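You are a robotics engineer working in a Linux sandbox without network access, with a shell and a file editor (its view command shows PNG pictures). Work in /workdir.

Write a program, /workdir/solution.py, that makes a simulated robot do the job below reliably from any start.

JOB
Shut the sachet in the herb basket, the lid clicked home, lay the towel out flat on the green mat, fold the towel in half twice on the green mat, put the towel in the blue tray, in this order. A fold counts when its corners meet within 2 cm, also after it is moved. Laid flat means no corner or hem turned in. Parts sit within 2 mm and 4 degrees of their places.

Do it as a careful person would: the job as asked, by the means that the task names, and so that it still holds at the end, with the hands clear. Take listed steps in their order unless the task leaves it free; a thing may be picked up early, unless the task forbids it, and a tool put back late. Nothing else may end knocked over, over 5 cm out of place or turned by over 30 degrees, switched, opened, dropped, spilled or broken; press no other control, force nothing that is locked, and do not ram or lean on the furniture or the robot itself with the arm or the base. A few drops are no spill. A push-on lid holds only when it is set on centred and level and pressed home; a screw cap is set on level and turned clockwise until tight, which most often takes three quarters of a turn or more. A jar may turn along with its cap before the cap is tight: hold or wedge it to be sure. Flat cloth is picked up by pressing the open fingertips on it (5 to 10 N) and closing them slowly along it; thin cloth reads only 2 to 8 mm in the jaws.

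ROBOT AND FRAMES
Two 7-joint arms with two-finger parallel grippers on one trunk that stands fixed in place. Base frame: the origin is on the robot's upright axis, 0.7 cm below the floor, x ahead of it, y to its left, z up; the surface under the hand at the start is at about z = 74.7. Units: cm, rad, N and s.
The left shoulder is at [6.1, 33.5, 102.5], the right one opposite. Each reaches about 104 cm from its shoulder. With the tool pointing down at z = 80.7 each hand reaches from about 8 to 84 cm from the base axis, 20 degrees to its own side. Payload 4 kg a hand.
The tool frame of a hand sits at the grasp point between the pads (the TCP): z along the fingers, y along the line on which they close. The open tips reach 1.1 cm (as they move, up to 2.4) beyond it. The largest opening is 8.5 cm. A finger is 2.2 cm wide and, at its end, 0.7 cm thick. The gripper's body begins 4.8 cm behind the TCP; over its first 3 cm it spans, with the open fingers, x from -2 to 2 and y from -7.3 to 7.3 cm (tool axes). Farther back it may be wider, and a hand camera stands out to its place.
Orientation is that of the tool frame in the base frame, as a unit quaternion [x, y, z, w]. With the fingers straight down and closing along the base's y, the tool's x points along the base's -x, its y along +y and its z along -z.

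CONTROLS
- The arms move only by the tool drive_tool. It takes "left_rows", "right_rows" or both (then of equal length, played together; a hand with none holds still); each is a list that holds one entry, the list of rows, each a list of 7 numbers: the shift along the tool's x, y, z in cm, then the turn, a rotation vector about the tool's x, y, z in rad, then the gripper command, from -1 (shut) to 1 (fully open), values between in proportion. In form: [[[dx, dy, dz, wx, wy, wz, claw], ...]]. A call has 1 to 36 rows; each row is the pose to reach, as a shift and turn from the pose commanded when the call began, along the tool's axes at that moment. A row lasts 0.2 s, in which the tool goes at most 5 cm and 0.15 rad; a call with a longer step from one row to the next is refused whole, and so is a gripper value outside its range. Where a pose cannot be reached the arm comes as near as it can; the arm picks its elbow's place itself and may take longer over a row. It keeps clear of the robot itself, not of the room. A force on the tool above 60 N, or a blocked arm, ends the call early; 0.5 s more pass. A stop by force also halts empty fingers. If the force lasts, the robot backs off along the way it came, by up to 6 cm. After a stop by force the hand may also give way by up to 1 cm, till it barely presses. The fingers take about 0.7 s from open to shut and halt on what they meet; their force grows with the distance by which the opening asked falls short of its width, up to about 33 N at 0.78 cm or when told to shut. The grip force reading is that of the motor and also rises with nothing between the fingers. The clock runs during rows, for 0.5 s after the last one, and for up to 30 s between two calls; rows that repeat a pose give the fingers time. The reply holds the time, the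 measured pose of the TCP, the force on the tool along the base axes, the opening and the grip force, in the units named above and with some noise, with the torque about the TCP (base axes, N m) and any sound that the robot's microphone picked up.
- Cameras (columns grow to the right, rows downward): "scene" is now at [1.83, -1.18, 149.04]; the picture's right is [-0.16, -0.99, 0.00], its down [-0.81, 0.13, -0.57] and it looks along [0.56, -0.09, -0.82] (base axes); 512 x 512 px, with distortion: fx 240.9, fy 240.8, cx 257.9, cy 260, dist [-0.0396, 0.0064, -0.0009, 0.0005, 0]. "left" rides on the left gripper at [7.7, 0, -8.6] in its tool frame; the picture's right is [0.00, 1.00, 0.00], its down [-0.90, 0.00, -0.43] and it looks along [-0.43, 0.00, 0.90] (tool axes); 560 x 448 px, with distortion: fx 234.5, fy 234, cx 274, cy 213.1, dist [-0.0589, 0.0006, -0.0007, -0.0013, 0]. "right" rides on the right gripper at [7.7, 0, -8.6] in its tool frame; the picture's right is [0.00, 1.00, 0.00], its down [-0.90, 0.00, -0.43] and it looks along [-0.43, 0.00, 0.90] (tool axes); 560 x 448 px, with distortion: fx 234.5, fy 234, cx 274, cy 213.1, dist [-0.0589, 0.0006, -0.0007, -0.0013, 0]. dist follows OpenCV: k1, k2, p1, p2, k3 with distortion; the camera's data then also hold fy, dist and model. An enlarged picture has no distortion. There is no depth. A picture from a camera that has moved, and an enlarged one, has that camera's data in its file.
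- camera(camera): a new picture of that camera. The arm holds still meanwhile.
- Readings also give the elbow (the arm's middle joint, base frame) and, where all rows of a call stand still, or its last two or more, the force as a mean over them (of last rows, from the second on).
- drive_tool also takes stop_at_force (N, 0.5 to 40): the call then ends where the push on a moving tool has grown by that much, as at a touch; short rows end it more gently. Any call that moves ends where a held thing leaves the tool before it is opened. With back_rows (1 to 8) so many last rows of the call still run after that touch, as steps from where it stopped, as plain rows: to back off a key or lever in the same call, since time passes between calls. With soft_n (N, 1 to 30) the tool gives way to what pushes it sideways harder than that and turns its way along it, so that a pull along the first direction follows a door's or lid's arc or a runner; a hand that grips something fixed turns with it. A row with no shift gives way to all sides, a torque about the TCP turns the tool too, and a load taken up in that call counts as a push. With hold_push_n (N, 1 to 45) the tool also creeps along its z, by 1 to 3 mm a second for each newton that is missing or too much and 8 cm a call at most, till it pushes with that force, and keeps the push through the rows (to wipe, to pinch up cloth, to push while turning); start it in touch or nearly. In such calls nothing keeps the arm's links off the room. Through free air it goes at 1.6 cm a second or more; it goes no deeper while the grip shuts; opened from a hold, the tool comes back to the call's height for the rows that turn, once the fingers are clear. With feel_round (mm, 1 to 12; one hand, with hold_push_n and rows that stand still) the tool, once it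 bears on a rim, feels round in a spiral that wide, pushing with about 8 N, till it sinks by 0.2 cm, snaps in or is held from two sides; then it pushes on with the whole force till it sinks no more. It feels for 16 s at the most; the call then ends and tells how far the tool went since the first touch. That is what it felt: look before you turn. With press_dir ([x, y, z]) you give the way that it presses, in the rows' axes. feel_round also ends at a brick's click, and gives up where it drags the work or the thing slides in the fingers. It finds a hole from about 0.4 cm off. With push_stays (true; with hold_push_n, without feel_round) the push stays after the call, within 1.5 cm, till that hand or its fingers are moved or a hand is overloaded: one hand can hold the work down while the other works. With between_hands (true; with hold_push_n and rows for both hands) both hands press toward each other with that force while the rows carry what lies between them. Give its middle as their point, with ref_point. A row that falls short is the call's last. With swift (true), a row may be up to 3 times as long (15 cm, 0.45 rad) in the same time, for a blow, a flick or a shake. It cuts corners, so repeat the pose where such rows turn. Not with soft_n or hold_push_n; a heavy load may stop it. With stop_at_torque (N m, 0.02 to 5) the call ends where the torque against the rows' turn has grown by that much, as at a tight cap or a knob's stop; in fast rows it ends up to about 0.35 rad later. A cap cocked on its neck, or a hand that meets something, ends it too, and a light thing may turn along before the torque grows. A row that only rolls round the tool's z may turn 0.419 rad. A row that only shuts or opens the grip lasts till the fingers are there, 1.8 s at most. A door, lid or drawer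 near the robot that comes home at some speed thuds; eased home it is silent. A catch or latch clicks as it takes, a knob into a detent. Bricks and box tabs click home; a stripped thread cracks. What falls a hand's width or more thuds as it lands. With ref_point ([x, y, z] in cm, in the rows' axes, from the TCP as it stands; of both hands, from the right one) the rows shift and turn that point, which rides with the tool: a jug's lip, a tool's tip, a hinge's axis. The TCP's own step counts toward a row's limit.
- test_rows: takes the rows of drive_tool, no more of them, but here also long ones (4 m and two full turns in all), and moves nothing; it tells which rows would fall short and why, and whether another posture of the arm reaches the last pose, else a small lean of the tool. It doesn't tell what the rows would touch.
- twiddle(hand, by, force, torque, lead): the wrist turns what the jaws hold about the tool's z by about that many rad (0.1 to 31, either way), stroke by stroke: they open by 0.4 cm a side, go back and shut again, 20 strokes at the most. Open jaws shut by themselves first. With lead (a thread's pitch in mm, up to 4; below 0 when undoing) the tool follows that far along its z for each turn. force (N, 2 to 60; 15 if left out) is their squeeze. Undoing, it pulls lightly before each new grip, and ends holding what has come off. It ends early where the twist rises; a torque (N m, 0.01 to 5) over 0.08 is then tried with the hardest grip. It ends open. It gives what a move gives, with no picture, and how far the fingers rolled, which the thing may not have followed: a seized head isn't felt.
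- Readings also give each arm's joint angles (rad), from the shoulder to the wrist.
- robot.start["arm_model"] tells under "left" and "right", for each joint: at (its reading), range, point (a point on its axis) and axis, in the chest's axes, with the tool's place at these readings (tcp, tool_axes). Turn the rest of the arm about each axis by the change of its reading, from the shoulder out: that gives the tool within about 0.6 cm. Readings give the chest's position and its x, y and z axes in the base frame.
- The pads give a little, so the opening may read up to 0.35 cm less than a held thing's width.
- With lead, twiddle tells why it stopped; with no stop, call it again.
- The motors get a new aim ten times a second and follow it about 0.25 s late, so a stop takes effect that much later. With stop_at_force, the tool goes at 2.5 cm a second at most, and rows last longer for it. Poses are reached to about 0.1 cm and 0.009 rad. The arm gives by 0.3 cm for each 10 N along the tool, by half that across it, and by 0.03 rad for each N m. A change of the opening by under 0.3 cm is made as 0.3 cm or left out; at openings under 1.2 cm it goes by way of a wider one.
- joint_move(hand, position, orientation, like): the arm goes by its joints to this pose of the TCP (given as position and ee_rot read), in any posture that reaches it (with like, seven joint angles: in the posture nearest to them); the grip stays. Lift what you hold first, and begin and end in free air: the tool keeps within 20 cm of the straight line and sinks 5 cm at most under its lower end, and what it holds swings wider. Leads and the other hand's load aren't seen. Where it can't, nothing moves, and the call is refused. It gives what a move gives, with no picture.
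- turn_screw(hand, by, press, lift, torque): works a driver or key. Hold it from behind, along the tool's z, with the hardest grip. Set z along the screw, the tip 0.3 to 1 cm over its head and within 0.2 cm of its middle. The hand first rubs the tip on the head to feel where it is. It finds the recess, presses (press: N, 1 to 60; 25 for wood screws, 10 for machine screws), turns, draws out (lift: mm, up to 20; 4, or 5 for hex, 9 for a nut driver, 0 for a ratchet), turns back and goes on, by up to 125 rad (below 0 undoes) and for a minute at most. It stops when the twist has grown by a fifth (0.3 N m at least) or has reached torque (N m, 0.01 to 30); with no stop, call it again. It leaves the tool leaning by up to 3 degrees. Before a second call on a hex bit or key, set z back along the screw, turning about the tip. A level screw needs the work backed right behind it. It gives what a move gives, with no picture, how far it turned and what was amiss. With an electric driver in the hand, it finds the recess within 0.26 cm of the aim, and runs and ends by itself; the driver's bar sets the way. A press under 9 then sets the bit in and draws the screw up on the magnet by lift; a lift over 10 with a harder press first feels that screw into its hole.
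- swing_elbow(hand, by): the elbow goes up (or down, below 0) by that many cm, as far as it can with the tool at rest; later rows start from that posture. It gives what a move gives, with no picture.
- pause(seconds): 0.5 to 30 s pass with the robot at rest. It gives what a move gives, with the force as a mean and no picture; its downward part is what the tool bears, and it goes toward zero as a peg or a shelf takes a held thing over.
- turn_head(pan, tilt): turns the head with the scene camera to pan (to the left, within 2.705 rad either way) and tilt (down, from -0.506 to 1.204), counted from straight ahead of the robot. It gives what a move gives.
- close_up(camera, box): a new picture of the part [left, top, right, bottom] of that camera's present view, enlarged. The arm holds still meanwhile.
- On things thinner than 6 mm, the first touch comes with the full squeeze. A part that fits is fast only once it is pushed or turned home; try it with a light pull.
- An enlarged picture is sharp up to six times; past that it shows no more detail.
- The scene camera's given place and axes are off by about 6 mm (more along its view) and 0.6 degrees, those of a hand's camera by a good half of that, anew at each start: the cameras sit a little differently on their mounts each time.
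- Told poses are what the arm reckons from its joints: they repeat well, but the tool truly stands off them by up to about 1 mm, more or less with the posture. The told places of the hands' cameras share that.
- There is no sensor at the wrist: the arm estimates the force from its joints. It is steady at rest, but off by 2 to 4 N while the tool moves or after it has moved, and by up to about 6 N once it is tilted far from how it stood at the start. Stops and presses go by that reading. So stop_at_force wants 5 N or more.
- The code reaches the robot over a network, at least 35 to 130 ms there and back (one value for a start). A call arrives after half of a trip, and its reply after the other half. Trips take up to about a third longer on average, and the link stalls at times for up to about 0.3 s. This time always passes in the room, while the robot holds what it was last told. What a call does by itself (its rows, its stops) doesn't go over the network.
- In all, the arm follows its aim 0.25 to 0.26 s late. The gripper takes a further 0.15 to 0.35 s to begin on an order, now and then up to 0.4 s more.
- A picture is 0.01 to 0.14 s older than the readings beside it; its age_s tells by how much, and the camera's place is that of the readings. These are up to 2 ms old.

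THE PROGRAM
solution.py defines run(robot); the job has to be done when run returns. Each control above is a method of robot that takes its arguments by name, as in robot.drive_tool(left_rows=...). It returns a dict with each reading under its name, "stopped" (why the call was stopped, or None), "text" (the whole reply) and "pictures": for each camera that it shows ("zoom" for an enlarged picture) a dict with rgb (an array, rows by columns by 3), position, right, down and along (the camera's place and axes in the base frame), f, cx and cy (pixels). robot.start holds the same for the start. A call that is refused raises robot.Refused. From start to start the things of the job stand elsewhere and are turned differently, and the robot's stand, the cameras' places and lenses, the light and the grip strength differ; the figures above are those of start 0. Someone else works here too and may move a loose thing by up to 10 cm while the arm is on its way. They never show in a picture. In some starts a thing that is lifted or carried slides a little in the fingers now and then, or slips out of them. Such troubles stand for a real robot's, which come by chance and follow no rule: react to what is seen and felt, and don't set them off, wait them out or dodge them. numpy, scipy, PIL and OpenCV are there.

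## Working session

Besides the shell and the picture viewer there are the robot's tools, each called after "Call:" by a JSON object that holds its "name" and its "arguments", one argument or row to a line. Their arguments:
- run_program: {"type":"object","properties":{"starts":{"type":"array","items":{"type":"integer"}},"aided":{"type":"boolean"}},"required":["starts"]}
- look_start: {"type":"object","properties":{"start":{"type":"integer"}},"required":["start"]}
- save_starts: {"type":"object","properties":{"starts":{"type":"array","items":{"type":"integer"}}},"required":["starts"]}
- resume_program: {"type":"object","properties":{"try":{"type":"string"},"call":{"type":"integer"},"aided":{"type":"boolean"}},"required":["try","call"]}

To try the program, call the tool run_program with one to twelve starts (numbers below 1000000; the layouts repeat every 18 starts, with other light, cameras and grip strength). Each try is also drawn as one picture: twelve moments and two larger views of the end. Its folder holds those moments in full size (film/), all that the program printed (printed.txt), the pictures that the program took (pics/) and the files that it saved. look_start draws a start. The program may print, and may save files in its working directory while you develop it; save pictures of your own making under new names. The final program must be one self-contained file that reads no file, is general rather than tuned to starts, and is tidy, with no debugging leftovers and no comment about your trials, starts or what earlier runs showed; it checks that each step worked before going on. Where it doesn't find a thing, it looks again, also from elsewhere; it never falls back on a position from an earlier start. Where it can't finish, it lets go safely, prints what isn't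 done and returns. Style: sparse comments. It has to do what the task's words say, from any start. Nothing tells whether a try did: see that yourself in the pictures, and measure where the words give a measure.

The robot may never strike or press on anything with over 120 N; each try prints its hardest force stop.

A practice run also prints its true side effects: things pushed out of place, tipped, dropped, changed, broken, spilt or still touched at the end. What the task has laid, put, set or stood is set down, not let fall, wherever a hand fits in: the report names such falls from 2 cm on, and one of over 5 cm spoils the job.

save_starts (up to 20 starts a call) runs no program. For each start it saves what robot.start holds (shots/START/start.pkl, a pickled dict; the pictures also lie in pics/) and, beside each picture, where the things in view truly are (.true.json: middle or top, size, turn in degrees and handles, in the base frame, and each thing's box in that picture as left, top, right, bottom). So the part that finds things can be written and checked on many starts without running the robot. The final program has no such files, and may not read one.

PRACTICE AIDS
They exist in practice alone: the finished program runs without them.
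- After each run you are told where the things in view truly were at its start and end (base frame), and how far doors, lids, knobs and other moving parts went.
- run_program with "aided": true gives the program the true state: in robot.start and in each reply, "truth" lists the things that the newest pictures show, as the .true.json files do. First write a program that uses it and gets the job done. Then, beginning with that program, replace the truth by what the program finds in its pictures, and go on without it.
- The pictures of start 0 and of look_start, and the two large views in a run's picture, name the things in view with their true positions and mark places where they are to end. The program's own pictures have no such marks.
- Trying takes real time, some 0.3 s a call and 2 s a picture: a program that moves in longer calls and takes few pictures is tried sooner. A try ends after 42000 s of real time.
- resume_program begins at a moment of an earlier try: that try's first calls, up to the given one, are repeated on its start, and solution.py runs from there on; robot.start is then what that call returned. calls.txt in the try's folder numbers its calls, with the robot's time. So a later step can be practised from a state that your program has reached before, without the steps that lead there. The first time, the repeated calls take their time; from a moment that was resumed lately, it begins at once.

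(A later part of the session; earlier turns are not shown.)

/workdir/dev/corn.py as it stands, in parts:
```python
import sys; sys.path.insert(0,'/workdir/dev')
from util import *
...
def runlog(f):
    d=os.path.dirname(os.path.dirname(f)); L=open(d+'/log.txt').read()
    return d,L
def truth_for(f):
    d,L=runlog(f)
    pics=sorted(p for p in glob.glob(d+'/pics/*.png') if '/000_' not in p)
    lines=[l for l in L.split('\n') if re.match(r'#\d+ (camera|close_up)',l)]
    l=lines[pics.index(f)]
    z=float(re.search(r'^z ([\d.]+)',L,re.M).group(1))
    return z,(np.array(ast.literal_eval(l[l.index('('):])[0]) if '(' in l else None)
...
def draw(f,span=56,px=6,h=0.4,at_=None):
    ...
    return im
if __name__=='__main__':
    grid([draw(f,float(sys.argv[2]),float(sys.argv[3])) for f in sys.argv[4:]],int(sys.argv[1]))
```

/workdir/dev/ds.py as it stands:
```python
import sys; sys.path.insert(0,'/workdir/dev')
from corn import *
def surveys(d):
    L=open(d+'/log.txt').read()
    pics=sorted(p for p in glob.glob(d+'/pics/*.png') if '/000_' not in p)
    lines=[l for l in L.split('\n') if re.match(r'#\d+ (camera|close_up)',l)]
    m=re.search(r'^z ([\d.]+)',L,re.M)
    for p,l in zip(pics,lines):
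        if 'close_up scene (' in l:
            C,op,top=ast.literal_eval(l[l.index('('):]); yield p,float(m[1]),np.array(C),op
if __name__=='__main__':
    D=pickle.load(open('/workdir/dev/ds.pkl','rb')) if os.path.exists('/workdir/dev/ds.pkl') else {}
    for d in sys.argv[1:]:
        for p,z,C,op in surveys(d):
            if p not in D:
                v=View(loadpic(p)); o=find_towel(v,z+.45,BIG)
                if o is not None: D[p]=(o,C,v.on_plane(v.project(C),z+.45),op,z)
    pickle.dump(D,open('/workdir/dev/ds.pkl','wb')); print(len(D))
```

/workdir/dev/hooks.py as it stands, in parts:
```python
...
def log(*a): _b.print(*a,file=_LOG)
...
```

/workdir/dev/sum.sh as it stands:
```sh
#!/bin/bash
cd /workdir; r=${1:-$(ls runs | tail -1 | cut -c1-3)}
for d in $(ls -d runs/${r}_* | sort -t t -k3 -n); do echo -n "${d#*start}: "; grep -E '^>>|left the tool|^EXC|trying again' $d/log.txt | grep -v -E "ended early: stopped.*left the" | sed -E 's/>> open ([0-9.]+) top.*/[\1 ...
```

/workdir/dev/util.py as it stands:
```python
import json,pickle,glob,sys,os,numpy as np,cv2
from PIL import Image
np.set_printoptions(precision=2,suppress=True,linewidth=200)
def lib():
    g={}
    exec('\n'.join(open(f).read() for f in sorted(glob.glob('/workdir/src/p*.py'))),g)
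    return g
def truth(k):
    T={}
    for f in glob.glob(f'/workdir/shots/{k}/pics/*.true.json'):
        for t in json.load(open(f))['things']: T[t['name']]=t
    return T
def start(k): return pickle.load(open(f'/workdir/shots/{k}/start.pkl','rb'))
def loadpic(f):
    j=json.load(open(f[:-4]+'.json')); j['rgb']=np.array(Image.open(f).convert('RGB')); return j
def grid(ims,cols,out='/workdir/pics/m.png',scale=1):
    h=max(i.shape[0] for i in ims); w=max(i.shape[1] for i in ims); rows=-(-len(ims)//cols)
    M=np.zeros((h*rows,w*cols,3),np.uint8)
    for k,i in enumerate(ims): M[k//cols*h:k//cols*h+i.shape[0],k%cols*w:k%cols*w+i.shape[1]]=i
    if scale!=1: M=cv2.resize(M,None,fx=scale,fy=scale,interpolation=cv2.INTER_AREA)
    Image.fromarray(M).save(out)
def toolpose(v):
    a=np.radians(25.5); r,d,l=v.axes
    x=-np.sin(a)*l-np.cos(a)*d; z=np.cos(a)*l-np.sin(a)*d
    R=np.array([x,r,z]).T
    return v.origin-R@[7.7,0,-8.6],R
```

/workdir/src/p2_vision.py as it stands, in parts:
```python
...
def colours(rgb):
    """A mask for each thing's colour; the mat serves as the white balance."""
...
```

Call:
{"name": "run_program", "arguments": {
  "starts": [0,1,3,4,5,10,11,13,15,16],
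  "aided": true
}}

```text
start 0: the program ran to its end; ended at 764 s after 380 calls; force stops 0; side effects: none; picture: runs/041_start0/film.png
truly, at the start (base frame, cm): herb sachet middle [60.9, -36.9, 76.7], turned -93.0 degrees; basket lid middle [61.1, -29.1, 76.5], turned -93.0 degrees; towel middle [52.4, 12.3, 77.1], its own corners [[62.6, 17.8, 77.7], [58.8, 6.2, 75.0], [58.5, 8.2, 75.6], [40.7, 23.3, 75.0]], 26% lying open; green mat top [67.2, -9.9, 74.7], turned -93.0 degrees; return tray top [48.0, -36.0, 75.1], turned -93.0 degrees; blue tray middle [48.0, -36.0, 76.5], turned -93.0 degrees; herb basket middle [60.8, -44.3, 77.3], turned -93.0 degrees
truly, at the end (base frame, cm): basket lid middle [61.6, -44.5, 80.1], turned -92.0 degrees; towel middle [59.3, 9.3, 75.4], its own corners [[46.6, 17.0, 75.5], [68.8, 31.6, 78.0], [42.5, 3.0, 75.0], [66.3, -14.1, 75.0]], 57% lying open; green mat top [67.2, -9.9, 74.7], turned -93.0 degrees; return tray top [48.0, -36.0, 75.1], turned -93.0 degrees; blue tray middle [48.0, -36.0, 76.5], turned -93.0 degrees; herb basket middle [61.6, -44.5, 77.3], turned -91.0 degrees
the sachet isn't in the fingers; trying again
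#56 t=96.9 | R [61.04, -44.51, 82.56] F[-0.99, -0.62, 8.01] o=1.6 g=32.8 the right tool went since the first touch: [0.07, -0.02, 0.03]
#57 t=99.1 | R [61.42, -44.56, 82.23] F[-8.09, 0.59, 34.48] o=1.6 g=33.0 heard: snap
the towel isn't in the fingers; trying again
the towel isn't in the fingers; trying again
the towel isn't in the fingers; trying again
the towel isn't in the fingers; trying again
the towel's corner isn't clear; trying again
#367 t=742.4 | L [51.65, 8.74, 90.37] F[-3.1, 3.5, 0.3] o=5.59 g=0.1 | R [58.32, -15.38, 91.86] F[-0.5, 0.5, -0.7] o=5.55 g=0.1 left hand out of reach, approached as far as the arm can: row 9 (row 9: joint 4 at its end (1 is at the shoulder); short by 1.2 cm and 0.052 rad)
EXC Trouble("the towel's corner isn't clear") [('persist', 31), ('lay_flat', 967), ('spread', 944), ('lay_out', 926), ('inspect', 836)]
real 2225

start 1: the program ran to its end; ended at 846 s after 377 calls; force stops 0; side effects: none; picture: runs/041_start1/film.png
truly, at the start (base frame, cm): herb sachet middle [33.9, -28.2, 76.1], turned 101.0 degrees; basket lid middle [35.7, -35.8, 75.9], turned 101.0 degrees; towel middle [43.0, 25.1, 76.2], its own corners [[53.8, 22.5, 74.6], [47.9, 16.4, 74.4], [45.1, 18.1, 76.0], [43.7, 36.5, 74.4]], 27% lying open; green mat top [61.9, -2.5, 74.1], turned -92.0 degrees; return tray top [46.7, -25.9, 74.5], turned 101.0 degrees; blue tray middle [46.7, -25.9, 75.9], turned 101.0 degrees; herb basket middle [32.3, -21.0, 76.7], turned 101.0 degrees
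truly, at the end (base frame, cm): basket lid middle [32.3, -20.9, 79.5], turned 101.0 degrees; towel middle [53.2, 23.8, 75.3], its own corners [[57.3, 47.1, 74.4], [45.8, 29.2, 74.4], [52.8, 2.6, 74.5], [61.7, 20.4, 74.8]], 44% lying open; green mat top [61.9, -2.5, 74.1], turned -92.0 degrees; return tray top [46.7, -25.9, 74.5], turned 101.0 degrees; herb basket middle [32.3, -20.9, 76.7], turned 102.0 degrees; blue tray middle [46.7, -25.9, 75.9], turned 101.0 degrees; pump head middle [54.6, -80.0, 80.9], turned -92.0 degrees
#45 t=80.4 | R [32.3, -20.83, 81.96] F[-0.25, -0.08, 19.94] o=1.55 g=43.7 heard: snap
the towel isn't where it was; trying again
the towel isn't where it was; trying again
the towel isn't where it was; trying again
the towel isn't where it was; trying again
the towel doesn't lie flat yet; trying again
EXC Trouble("the towel doesn't lie flat yet") [('run', 1165), ('run', 1161), ('attempt', 1070), ('persist', 31), ('lay_flat', 968)]
real 2570

start 3: the program ran to its end; ended at 340 s after 181 calls; force stops 0; side effects: none; picture: runs/041_start3/film.png
truly, at the start (base frame, cm): herb sachet middle [73.7, -30.9, 75.3], turned -76.0 degrees; basket lid middle [71.6, -23.4, 75.0], turned -76.0 degrees; towel middle [51.8, 21.3, 75.4], its own corners [[63.2, 22.2, 73.6], [58.4, 14.3, 73.6], [55.8, 15.3, 75.2], [49.5, 33.4, 73.5]], 27% lying open; green mat top [71.9, -3.2, 73.3], turned -76.0 degrees; return tray top [61.0, -33.8, 73.7], turned -76.0 degrees; blue tray middle [61.0, -33.8, 75.0], turned -76.0 degrees; herb basket middle [75.7, -38.0, 75.9], turned -76.0 degrees
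truly, at the end (base frame, cm): basket lid middle [76.0, -38.1, 78.6], turned -76.0 degrees; towel middle [58.3, -33.1, 74.9], its own corners [[47.3, -30.5, 76.1], [46.9, -29.5, 74.5], [47.0, -31.1, 74.4], [47.3, -29.5, 73.9]], 26% lying open; green mat top [71.9, -3.2, 73.3], turned -76.0 degrees; return tray top [61.0, -33.8, 73.7], turned -76.0 degrees; blue tray middle [61.0, -33.8, 75.0], turned -76.0 degrees
#47 t=77.8 | R [75.9, -38.11, 81.0] F[-5.16, -0.03, 16.86] o=1.59 g=40.5 heard: snap
real 1108

start 4: the program ran to its end; ended at 1696 s after 763 calls; force stops 0; side effects: none; picture: runs/041_start4/film.png
truly, at the start (base frame, cm): herb sachet middle [60.4, -33.5, 76.7], turned -103.0 degrees; basket lid middle [62.0, -25.9, 76.4], turned -103.0 degrees; towel middle [59.0, 21.9, 77.0], its own corners [[70.1, 23.7, 77.0], [65.2, 14.4, 75.0], [65.2, 15.7, 75.5], [53.0, 33.9, 75.0]], 25% lying open; green mat top [71.5, -8.1, 74.7], turned -103.0 degrees; return tray top [47.8, -30.3, 75.1], turned -103.0 degrees; blue tray middle [47.8, -30.3, 76.4], turned -103.0 degrees; herb basket middle [58.9, -40.8, 77.3], turned -103.0 degrees
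truly, at the end (base frame, cm): basket lid middle [59.2, -40.9, 80.0], turned -102.0 degrees; towel middle [63.4, 19.4, 76.0], its own corners [[56.2, 6.3, 78.7], [60.5, 7.1, 75.7], [63.5, 21.3, 75.0], [68.4, 42.3, 75.0]], 38% lying open; green mat top [71.5, -8.1, 74.7], turned -103.0 degrees; return tray top [47.8, -30.3, 75.1], turned -103.0 degrees; blue tray middle [47.8, -30.3, 76.4], turned -103.0 degrees; herb basket middle [59.2, -40.9, 77.3], turned -103.0 degrees; knurled nut middle [50.7, -78.8, 83.8], turned -103.0 degrees; pump head middle [49.7, -82.9, 81.5], turned -103.0 degrees
#47 t=73.2 | R [58.98, -40.77, 82.27] F[-3.36, -1.27, 18.17] o=1.61 g=22.4 heard: snap
the towel doesn't lie flat yet; trying again
the towel isn't where it was; trying again
#399 t=863.1 | L [58.13, 0.14, 121.92] F[-2.2, 1.2, -1.2] o=0.41 g=2.4 left hand out of reach, approached as far as the arm can: row 24 (row 24: joint 4, 6 at its end (1 is at the shoulder); short by 0.4 cm and 0.017 rad)
a move ended early: out of reach; trying again
the towel doesn't lie flat yet; trying again
the towel doesn't lie flat yet; trying again
EXC Trouble("the towel doesn't lie flat yet") [('run', 1165), ('run', 1161), ('attempt', 1070), ('persist', 31), ('lay_flat', 968)]
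real 5038

start 5: the program ran to its end; ended at 443 s after 232 calls; force stops 0; side effects: none; picture: runs/041_start5/film.png
truly, at the start (base frame, cm): herb sachet middle [65.0, -36.1, 76.5], turned -7.0 degrees; basket lid middle [57.3, -35.3, 76.2], turned -7.0 degrees; towel middle [41.6, 4.1, 76.8], its own corners [[51.3, 8.1, 75.5], [48.9, -1.1, 74.8], [48.0, 0.7, 77.5], [35.2, 16.4, 75.1]], 24% lying open; green mat top [70.6, -17.7, 74.5], turned -76.0 degrees; return tray top [63.2, -48.9, 74.9], turned -7.0 degrees; blue tray middle [63.2, -48.9, 76.2], turned -7.0 degrees; herb basket middle [72.4, -36.8, 77.1], turned -7.0 degrees
truly, at the end (base frame, cm): basket lid middle [72.7, -36.8, 79.8], turned -7.0 degrees; towel middle [46.5, -11.4, 75.8], its own corners [[39.3, -19.8, 74.8], [39.8, -20.1, 75.2], [40.0, -22.0, 75.2], [39.5, -20.8, 76.5]], 27% lying open; green mat top [70.6, -17.7, 74.5], turned -76.0 degrees; return tray top [63.2, -48.9, 74.9], turned -7.0 degrees; blue tray middle [63.2, -48.9, 76.2], turned -7.0 degrees
#45 t=74.7 | R [72.69, -36.88, 82.1] F[-4.26, 0.93, 16.42] o=1.61 g=30.7 heard: snap
the towel doesn't lie flat yet; trying again
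#220 t=421.1 | L [44.53, -21.01, 80.54] F[0.4, 1.1, 2.3] o=5.04 g=0.1 left hand out of reach, approached as far as the arm can: row 3 (row 3: joint 4 at its end (1 is at the shoulder); short by 0.5 cm and 0.0 rad)
#221 t=422.1 | L [44.54, -21.1, 80.68] F[-0.3, 1.3, 0.9] o=5.04 g=0.0 left hand out of reach, approached as far as the arm can: row 1 (row 1: joint 4 at its end (1 is at the shoulder); short by 1.4 cm and 0.0 rad)
a move ended early: out of reach; trying again
the towel isn't folded evenly; trying again
EXC Trouble("the towel isn't folded evenly") [('attempt', 1071), ('persist', 31), ('fold_across', 1001), ('g', 1104), ('folded_corners', 997)]
real 1328

start 10: the program ran to its end; ended at 434 s after 226 calls; force stops 0; side effects: none; picture: runs/041_start10/film.png
truly, at the start (base frame, cm): herb sachet middle [68.1, -17.1, 76.5], turned -79.0 degrees; basket lid middle [66.4, -9.5, 76.3], turned -79.0 degrees; towel middle [49.7, 31.7, 76.7], its own corners [[61.1, 35.8, 74.8], [57.0, 25.4, 74.8], [54.9, 27.5, 76.5], [44.2, 45.5, 74.8]], 26% lying open; green mat top [67.7, 10.6, 74.5], turned -79.0 degrees; return tray top [55.3, -19.4, 74.9], turned -79.0 degrees; blue tray middle [55.3, -19.4, 76.3], turned -79.0 degrees; herb basket middle [69.8, -24.3, 77.1], turned -79.0 degrees
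truly, at the end (base frame, cm): basket lid middle [70.4, -24.3, 79.9], turned -79.0 degrees; towel middle [52.5, -18.3, 76.2], its own corners [[42.2, -13.8, 77.7], [41.6, -13.9, 76.3], [42.0, -14.2, 75.8], [41.6, -13.9, 75.2]], 26% lying open; green mat top [67.7, 10.6, 74.5], turned -79.0 degrees; return tray top [55.3, -19.4, 74.9], turned -79.0 degrees
the sachet isn't in the fingers; trying again
#55 t=96.4 | R [69.91, -24.49, 82.49] F[-0.45, -0.73, 7.86] o=1.6 g=26.0 the right tool went since the first touch: [0.0, 0.02, -0.01]
#56 t=98.5 | R [70.29, -24.42, 82.18] F[-9.27, -2.18, 34.59] o=1.6 g=26.9 heard: snap
real 1314

start 11: the program ran to its end; ended at 245 s after 160 calls; force stops 0; side effects: none; picture: runs/041_start11/film.png
truly, at the start (base frame, cm): herb sachet middle [51.7, -45.1, 76.5], turned -167.0 degrees; basket lid middle [59.3, -43.2, 76.2], turned -167.0 degrees; towel middle [46.3, 14.5, 76.8], its own corners [[56.4, 17.2, 76.7], [52.5, 8.0, 74.8], [53.3, 10.6, 75.7], [37.1, 27.1, 74.8]], 24% lying open; green mat top [61.7, -6.3, 74.5], turned -86.0 degrees; return tray top [49.1, -32.3, 74.9], turned -167.0 degrees; blue tray middle [49.1, -32.3, 76.2], turned -167.0 degrees; herb basket middle [44.5, -46.9, 77.1], turned -167.0 degrees
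truly, at the end (base frame, cm): basket lid middle [45.0, -47.0, 79.9], turned -167.0 degrees; towel middle [53.5, 28.6, 75.8], its own corners [[55.1, 27.9, 75.0], [51.1, 8.9, 74.8], [48.1, 18.3, 74.8], [55.3, 42.2, 75.4]], 44% lying open; green mat top [61.7, -6.3, 74.5], turned -86.0 degrees; return tray top [49.1, -32.4, 74.9], turned -167.0 degrees; herb basket middle [45.0, -47.0, 77.1], turned -165.0 degrees; blue tray middle [49.1, -32.4, 76.2], turned -167.0 degrees
#52 t=88.0 | R [44.76, -47.03, 82.42] F[0.11, -1.35, 8.57] o=1.59 g=23.6 the right tool went since the first touch: [0.06, 0.02, 0.03]
#53 t=90.2 | R [44.9, -47.16, 82.03] F[-6.47, -0.84, 37.04] o=1.59 g=23.5 heard: snap
the towel isn't to be seen; trying again
the towel isn't to be seen; trying again
the towel isn't to be seen; trying again
the towel isn't to be seen; trying again
the towel isn't where it was; trying again
EXC Trouble("the towel isn't to be seen") [('attempt', 1070), ('persist', 31), ('lay_flat', 962), ('g', 1104), ('survey', 784)]
real 624

start 13: the program ran to its end; ended at 409 s after 208 calls; force stops 0; side effects: none; picture: runs/041_start13/film.png
truly, at the start (base frame, cm): herb sachet middle [68.4, -33.6, 76.5], turned -80.0 degrees; basket lid middle [66.8, -26.0, 76.3], turned -80.0 degrees; towel middle [50.2, 15.4, 76.6], its own corners [[62.0, 16.5, 74.8], [57.1, 8.3, 74.8], [53.9, 9.2, 76.1], [47.0, 27.8, 74.8]], 28% lying open; green mat top [68.5, -5.8, 74.5], turned -80.0 degrees; return tray top [55.6, -35.6, 74.9], turned -80.0 degrees; blue tray middle [55.6, -35.6, 76.3], turned -80.0 degrees
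truly, at the end (base frame, cm): basket lid middle [70.2, -40.8, 79.9], turned -80.0 degrees; towel middle [54.8, 1.3, 76.8], its own corners [[52.8, -6.2, 78.0], [55.5, -9.4, 75.0], [48.2, 3.4, 78.2], [46.8, 1.3, 77.4]], 22% lying open; green mat top [68.5, -5.8, 74.5], turned -80.0 degrees; return tray top [55.6, -35.6, 74.9], turned -80.0 degrees; blue tray middle [55.6, -35.6, 76.3], turned -80.0 degrees
#45 t=73.9 | R [70.32, -40.91, 82.2] F[-3.97, 0.66, 16.01] o=1.61 g=28.0 heard: snap
the towel isn't where it was; trying again
the towel isn't where it was; trying again
the towel isn't in the fingers; trying again
#196 t=377.0 | R [44.04, -24.31, 101.68] F[0.6, 0.6, -2.1] o=1.27 g=20.3 right hand out of reach, approached as far as the arm can: row 13 (row 13: joint 6, 7 at its end (1 is at the shoulder); short by 2.2 cm and 0.087 rad)
a move ended early: out of reach; trying again
#197 t=380.0 | R [53.61, 1.11, 101.7] F[-1.5, 1.0, -4.1] o=1.27 g=19.4 right hand out of reach, approached as far as the arm can: row 10 (row 10: joint 6, 7 at its end (1 is at the shoulder); short by 1.1 cm and 0.017 rad)
the towel isn't folded evenly; trying again
EXC Trouble("the towel isn't folded evenly") [('attempt', 1072), ('persist', 31), ('put_away', 1034), ('g', 1104), ('folded_corners', 997)]
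real 1073

start 15: the program ran to its end; ended at 554 s after 272 calls; force stops 0; side effects: none; picture: runs/041_start15/film.png
truly, at the start (base frame, cm): herb sachet middle [35.4, -50.6, 75.0], turned 122.0 degrees; basket lid middle [39.7, -57.1, 74.8], turned 122.0 degrees; towel middle [50.2, 9.6, 75.1], its own corners [[61.2, 8.2, 73.3], [55.7, 1.6, 73.3], [52.6, 2.2, 74.6], [49.3, 23.2, 73.3]], 27% lying open; green mat top [62.4, -17.6, 73.0], turned -92.0 degrees; return tray top [46.6, -44.0, 73.4], turned 122.0 degrees; blue tray middle [46.6, -44.0, 74.8], turned 122.0 degrees; herb basket middle [31.3, -44.4, 75.6], turned 122.0 degrees
truly, at the end (base frame, cm): basket lid middle [31.5, -44.6, 78.4], turned 118.0 degrees; towel middle [47.9, -6.4, 74.2], its own corners [[40.6, -15.9, 73.3], [41.3, -16.0, 73.9], [41.7, -16.7, 75.1], [40.4, -15.0, 75.6]], 27% lying open; green mat top [62.4, -17.6, 73.0], turned -92.0 degrees; return tray top [46.6, -44.0, 73.4], turned 122.0 degrees; herb basket middle [31.5, -44.6, 75.6], turned 123.0 degrees; blue tray middle [46.6, -44.0, 74.8], turned 122.0 degrees
the lid isn't in the fingers; trying again
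#59 t=91.9 | R [31.62, -44.45, 80.74] F[-1.01, 0.71, 9.65] o=1.6 g=36.2 the right tool went since the first touch: [0.12, -0.03, -0.8] heard: snap stopped in row 8 (right hand): it sank and bears again, or is held from two sides
the towel doesn't lie flat yet; trying again
#260 t=532.9 | L [45.97, -15.86, 78.93] F[0.6, 1.1, 2.1] o=5.0 g=0.1 left hand out of reach, approached as far as the arm can: row 3 (row 3: joint 4 at its end (1 is at the shoulder); short by 0.8 cm and 0.0 rad)
#261 t=533.7 | L [45.91, -15.97, 79.06] F[0.6, 1.2, 1.9] o=5.0 g=0.2 left hand out of reach, approached as far as the arm can: row 1 (row 1: joint 4 at its end (1 is at the shoulder); short by 1.7 cm and 0.0 rad)
a move ended early: out of reach; trying again
the towel isn't folded evenly; trying again
EXC Trouble("the towel isn't folded evenly") [('attempt', 1071), ('persist', 31), ('fold_across', 1001), ('g', 1104), ('folded_corners', 997)]
real 1631

start 16: the program ran to its end; ended at 306 s after 164 calls; force stops 0; side effects: none; picture: runs/041_start16/film.png
truly, at the start (base frame, cm): herb sachet middle [72.4, -42.7, 75.9], turned -99.0 degrees; basket lid middle [73.4, -34.9, 75.7], turned -99.0 degrees; towel middle [41.6, 22.2, 76.2], its own corners [[52.9, 23.0, 74.8], [48.4, 14.9, 74.2], [45.6, 15.9, 75.9], [39.1, 34.5, 74.5]], 26% lying open; green mat top [68.4, -7.0, 73.9], turned -81.0 degrees; return tray top [59.6, -40.4, 74.3], turned -99.0 degrees; blue tray middle [59.6, -40.4, 75.7], turned -99.0 degrees
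truly, at the end (base frame, cm): basket lid middle [71.8, -50.1, 79.3], turned -99.0 degrees; towel middle [57.0, -39.3, 75.8], its own corners [[48.6, -31.5, 77.5], [47.7, -32.7, 75.0], [50.1, -32.4, 74.6], [51.6, -31.0, 74.6]], 26% lying open; green mat top [68.4, -7.0, 73.9], turned -81.0 degrees; return tray top [59.6, -40.4, 74.3], turned -99.0 degrees; blue tray middle [59.6, -40.4, 75.7], turned -99.0 degrees
#45 t=72.1 | R [71.59, -50.11, 81.68] F[-5.36, -0.18, 16.98] o=1.59 g=33.7 heard: snap
real 988
```

```bash
cd /workdir && dev/sum.sh
```

```text
0: the sachet isn't in the fingers; trying again [0.26] l3 [0.37] l1+8.5 [0.5] l3 [0.43] l3 r1 [0.55] l2 r1 EMPTY [0.54] l2 r1 [0.44] l2 r1 [0.46] l3 [0.5] l3 r1 [0.56] l2 r1 EMPTY [0.56] l2 r1 EMPTY [0.54] l0+4.3 [0.49] l0+2.2 r2 [0.52] l0+2.1 r3 [0.52] l0 r3 [0.54] l0+2.6 [0.39] l0 r2 EMPTY [0.39] l2+11.9 [0.45] l1 [0.46] l1 r3 [0.57] the towel's corner isn't clear; trying again [0.57] EXC Trouble("the towel's corner isn't clear") [('persist', 31), ('lay_flat', 967), ('spread', 944), ('lay_out', 926), ('inspect', 836)] 
1: [0.27] MOVED [0.27] l1 [0.48] l1 r3 [0.57] MOVED [0.57] MOVED [0.57] l1 [0.57] l1 r3 [0.58] MOVED [0.58] l1 r2 [0.45] l1 r2 [0.48] l3 [0.42] l0 [0.38] l0 r2+5.8 [0.64] l0 [0.47] l0 r2+4.6 [0.62] l1 the towel doesn't lie flat yet; trying again [0.51] l3+5.7 [0.42] l1 [0.59] l0+6.7 r3+4.4 [0.84] l1 r2 [0.95] l1 r2 [0.96] l1 r2 [0.96] l1 r2 [0.96] l0 EXC Trouble("the towel doesn't lie flat yet") [('run', 1165), ('run', 1161), ('attempt', 1070), ('persist', 31), ('lay_flat', 968)] 
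3: [0.27] l2+10.1 [0.4] l0 [0.43] l0 r2 [0.57] l0 r3 [0.9] l1 r2 [1.0] o 0.43 0.43 F1 (-0.4 1.4 2.2)(1.2 0.9 1.2) top 2.6 [40.9 15.6] o 0.67 F2 (0.9 0.9 0.9)(-0.4 0.4 0.5)(0.2 0.2 2.4) max 1.3 top 4.0 [20.3 16. ] o 1.28 T (1.4 0.8 0.5)(-0.1 0.4 0.6)(1.0 0.3 2.2) max 1.6 top 4.2 [20.4 16.5] 
4: [0.25] l3 [0.41] l3 r1+8.0 [0.53] l0 [0.43] l0 r2+4.3 [0.61] l0 r3 [0.98] l0 r3 [1.0] l0 r3 [1.0] l0 r3 the towel doesn't lie flat yet; trying again [1.0] l0 r3 [1.0] l1 [0.42] l1 r3 [0.57] l1 r2 [0.43] l1 r2 [0.44] l3 [0.47] l3 r1 [0.56] MOVED [0.56] l3 r0 [0.51] l3 r0 [0.52] l1 [0.46] l3 [0.46] l3 r1 [0.57] l3 r0 [0.54] l3 r0 [0.55] l1 a move ended early: out of reach; trying again [0.2] l2+3.8 [0.34] l2 [0.49] l2 r0 [0.59] l3 r0 [0.48] l3 r0 [0.48] l2 [0.51] l2 r0 [0.56] l3 r0 the towel doesn't lie flat yet; trying again [0.62] l2 r1 [0.88] l3 r0 [1.0] l2 r1 [1.0] l2 r1 [1.0] l3 [0.51] l3 r1 [0.55] l3 r0 [0.59] l2 r1 the towel doesn't lie flat yet; trying again [0.95] l2 r1 [0.99] l2 r1 [1.0] l2 r1 [1.0] l3 [0.48] l3 r1 [0.55] l3 r0 [0.54] l3 r0 [0.57] l3 EXC Trouble("the towel doesn't lie flat yet") [('run', 1165), ('run', 1161), ('attempt', 1070), ('persist', 31), ('lay_flat', 968)] 
5: [0.24] l0 [0.34] l2 [0.47] l2 r0 [0.58] l3 r0 [0.55] l3 r0 [0.56] l2 [0.48] l2 r1 [0.98] l3 r0 the towel doesn't lie flat yet; trying again [0.98] l2 r1 [1.0] o 0.43 0.48 F1 (0.1 0.5 1.7)(0.5 0.3 0.4) top 2.0 [40.4 15.6] o 0.72 a move ended early: out of reach; trying again F2 (0.5 0.3 0.4)(0.7 2.2 0.4)(0.2 1.0 1.7) max 2.3 top 3.8 [21.2 16.7] the towel isn't folded evenly; trying again F2 (0.5 0.3 0.4)(0.7 2.2 0.4)(0.2 1.0 1.7) max 2.3 top 3.8 [21.2 16.7] EXC Trouble("the towel isn't folded evenly") [('attempt', 1071), ('persist', 31), ('fold_across', 1001), ('g', 1104), ('folded_corners', 997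)] 
10: the sachet isn't in the fingers; trying again [0.26] l3 [0.41] l3 r1+9.0 [0.44] l3 r1+8.6 [0.45] l0 [0.42] l0 r2 [0.55] l0+2.6 r3 [0.98] l1 r2 [1.0] o 0.49 0.42 F1 (0.3 0.8 2.1)(0.8 0.5 0.9) top 2.4 [40. 15.5] o 1.18 F2 (0.7 0.4 0.5)(0.5 0.8 1.1)(0.4 -0.3 2.8) max 1.1 top 3.6 [20.3 16.3] o 1.37 T (0.4 -0.3 0.6)(0.0 0.0 1.1)(0.0 -0.6 2.5) max 0.6 top 4.0 [20. 15.6] 
11: [0.24] l3 [0.46] l1 [0.42] l2+3.7 the towel isn't to be seen; trying again the towel isn't to be seen; trying again the towel isn't to be seen; trying again the towel isn't to be seen; trying again [0.44] MOVED EXC Trouble("the towel isn't to be seen") [('attempt', 1070), ('persist', 31), ('lay_flat', 962), ('g', 1104), ('survey', 784)] 
13: [0.28] l2+10.1 [0.47] MOVED [0.47] MOVED [0.47] l0 [0.41] l2 EMPTY [0.54] l3 r0+12.5 [0.68] l2 r1 [1.0] o 0.41 0.43 F1 (0.1 1.1 0.4)(0.4 0.5 0.2) top 1.9 [40. 15.5] o 0.72 F2 (0.6 0.5 0.3)(0.6 1.1 0.8)(0.3 0.7 1.4) max 1.3 top 3.9 [20.3 16.4] o 1.44 a move ended early: out of reach; trying again T (-3.4 2.4 -3.0)(10.0 -3.6 0.2)(8.0 -5.2 -0.6) max 14.7 top 7.1 [19.3 18.7] the towel isn't folded evenly; trying again T (-3.4 2.4 -3.0)(10.0 -3.6 0.2)(8.0 -5.2 -0.6) max 14.7 top 7.1 [19.3 18.7] EXC Trouble("the towel isn't folded evenly") [('attempt', 1072), ('persist', 31), ('put_away', 1034), ('g', 1104), ('folded_corners', 997)] 
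15: the lid isn't in the fingers; trying again [0.27] l2+9.7 [0.33] l0+3.2 [0.39] l3 [0.42] l3 r1 [0.55] l2 r1 [0.45] l2 r1 [0.44] l3 [0.4] l1+6.8 the towel doesn't lie flat yet; trying again [0.35] l3 [0.43] l3 r1+6.5 [0.6] l3 r0 [0.98] o 0.41 0.41 F1 (1.1 0.2 1.5)(0.7 -0.1 0.8) top 2.1 [39.8 16. ] o 0.92 a move ended early: out of reach; trying again F2 (0.7 0.1 0.6)(1.1 0.8 1.8)(-0.2 -0.9 2.3) max 2.1 top 4.0 [21. 16.6] the towel isn't folded evenly; trying again F2 (0.7 0.1 0.6)(1.1 0.8 1.8)(-0.2 -0.9 2.3) max 2.1 top 4.0 [21. 16.6] EXC Trouble("the towel isn't folded evenly") [('attempt', 1071), ('persist', 31), ('fold_across', 1001), ('g', 1104), ('folded_corners', 997)] 
16: [0.26] l2+9.8 [0.38] l0 [0.42] l0 r2 [0.43] l0 r3 [0.99] o 0.45 0.6 F1 (1.4 0.2 1.6)(1.0 0.3 0.8) top 2.4 [40.4 16.2] o 0.84 F2 (1.0 0.3 0.8)(1.3 1.2 1.7)(-0.0 -0.4 1.9) max 2.1 top 4.3 [20.4 16.5] o 1.47 T (1.6 1.2 0.0)(2.3 3.6 0.4)(1.0 2.9 2.9) max 4.3 top 4.9 [20.2 16.4] 
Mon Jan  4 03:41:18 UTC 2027
```

```bash
cd /workdir && cat > dev/fails.py <<'P'
import sys; sys.path.insert(0,'/workdir/dev')
from corn import *
def before(d,pat):
    L=open(d+'/log.txt').read().split('\n')
    pics=sorted((p for p in glob.glob(d+'/pics/*.png') if '/000_' not in p),key=lambda p:int(os.path.basename(p).split('_')[0])); k=-1; out=[]
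    for l in L:
        if re.match(r'#\d+ (camera|close_up)',l): k+=1
        if re.search(pat,l) and k<len(pics): out.append((pics,k))
    return out
def overlay(f):
    im=loadpic(f)['rgb'].copy(); m=colours(im)['towel']
    cs,_=cv2.findContours(np.uint8(m),cv2.RETR_LIST,cv2.CHAIN_APPROX_NONE); cv2.drawContours(im,cs,-1,(255,255,0),1)
    cv2.putText(im,f.split('/')[-3][4:]+' '+f.split('/')[-1][:-4],(2,14),0,0.5,(255,255,255),1); return im
if __name__=='__main__':
    fs=[p[k] for d in sys.argv[3:] for p,k in before(d,sys.argv[1])[:int(sys.argv[2])]]
    grid([overlay(f) for f in fs],4,scale=0.75)
P
python3 dev/fails.py "isn't where it was|to be seen|isn't clear" 3 runs/041_start{1,11,13,4,0}; ls runs/041_start4/pics | wc -l; grep -cE '^#[0-9]+ (camera|close_up)' runs/041_start4/log.txt
```

```text
396
195
```

View /workdir/pics/m.png

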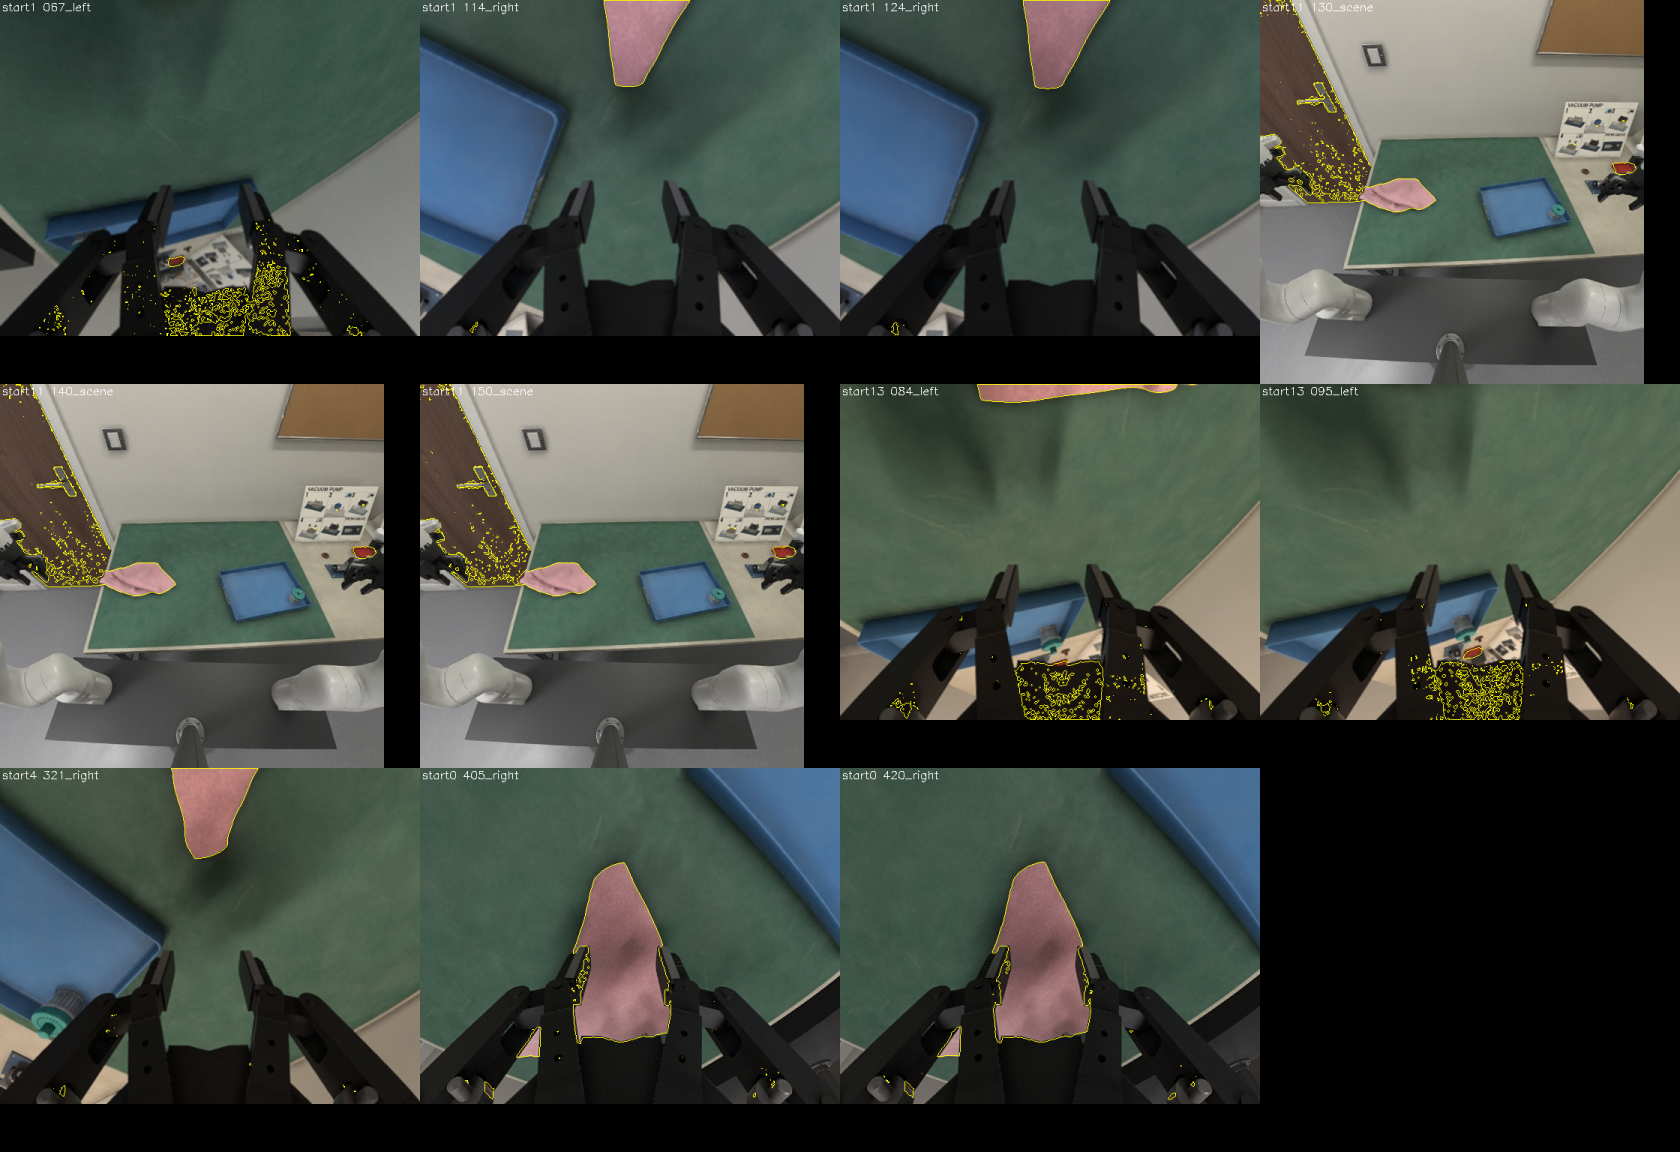

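```bash
cd /workdir && sed -i "s/pics=sorted(p for p in glob.glob(d+'\/pics\/\*.png') if '\/000_' not in p)/pics=sorted((p for p in glob.glob(d+'\/pics\/*.png') if '\/000_' not in p),key=lambda p:int(os.path.basename(p).split('_')[0]))/" dev/corn.py dev/ds.py; grep -A12 '>> open 1.0' runs/041_start4/log.txt | grep -E '^>>|^corner' | head -12 | cut -c1-120; python3 - <<'P'
import sys; sys.path.insert(0,'/workdir/dev')
from ds import *
x=[p for p,z,C,op in surveys('runs/041_start4')]
y=[p for p,z,C,op in surveys('runs/041_start1')]
fs=[x[k] for k in (4,5,6,7,12,13,14,17,18,19,22,23,24,28,29,30,32,33,34,35,40,41,42,43)]+y[-5:-1]
grid([draw(f,58,4.6) for f in fs],7)
P
```

```text
>> open 1.0 top 1.4 area 0.99 true [38.93 28.97 39.61 29.23]
corner left 0 err [-0.18  0.01] prior [-0.28  1.27] h 0.6 flaw 0.3
corner right 3 err [-0.23 -0.09] prior [-0.45  0.81] h 0.4 flaw 0.3
>> take l:c0+0.2 r:c3+0.2
>> open 1.0 top 1.4 area 1.0 true [38.87 29.03 39.67 29.21]
corner left 0 err [-0.14  0.02] prior [-0.31  1.15] h 0.5 flaw 0.3
corner right 3 err [-0.27 -0.15] prior [-0.46  0.76] h 0.4 flaw 0.4
>> take l:c0+0.1 r:c3+0.3
>> open 1.0 top 1.4 area 1.01 true [39.2  28.99 39.43 28.94]
corner left 0 err [-0.35 -0.13] prior [-0.52  1.08] h 0.4 flaw 0.5
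corner right 3 err [-0.31 -0.13] prior [-0.48  0.77] h 0.4 flaw 0.6
>> take l:c0+0.4 r:c3+0.3
```

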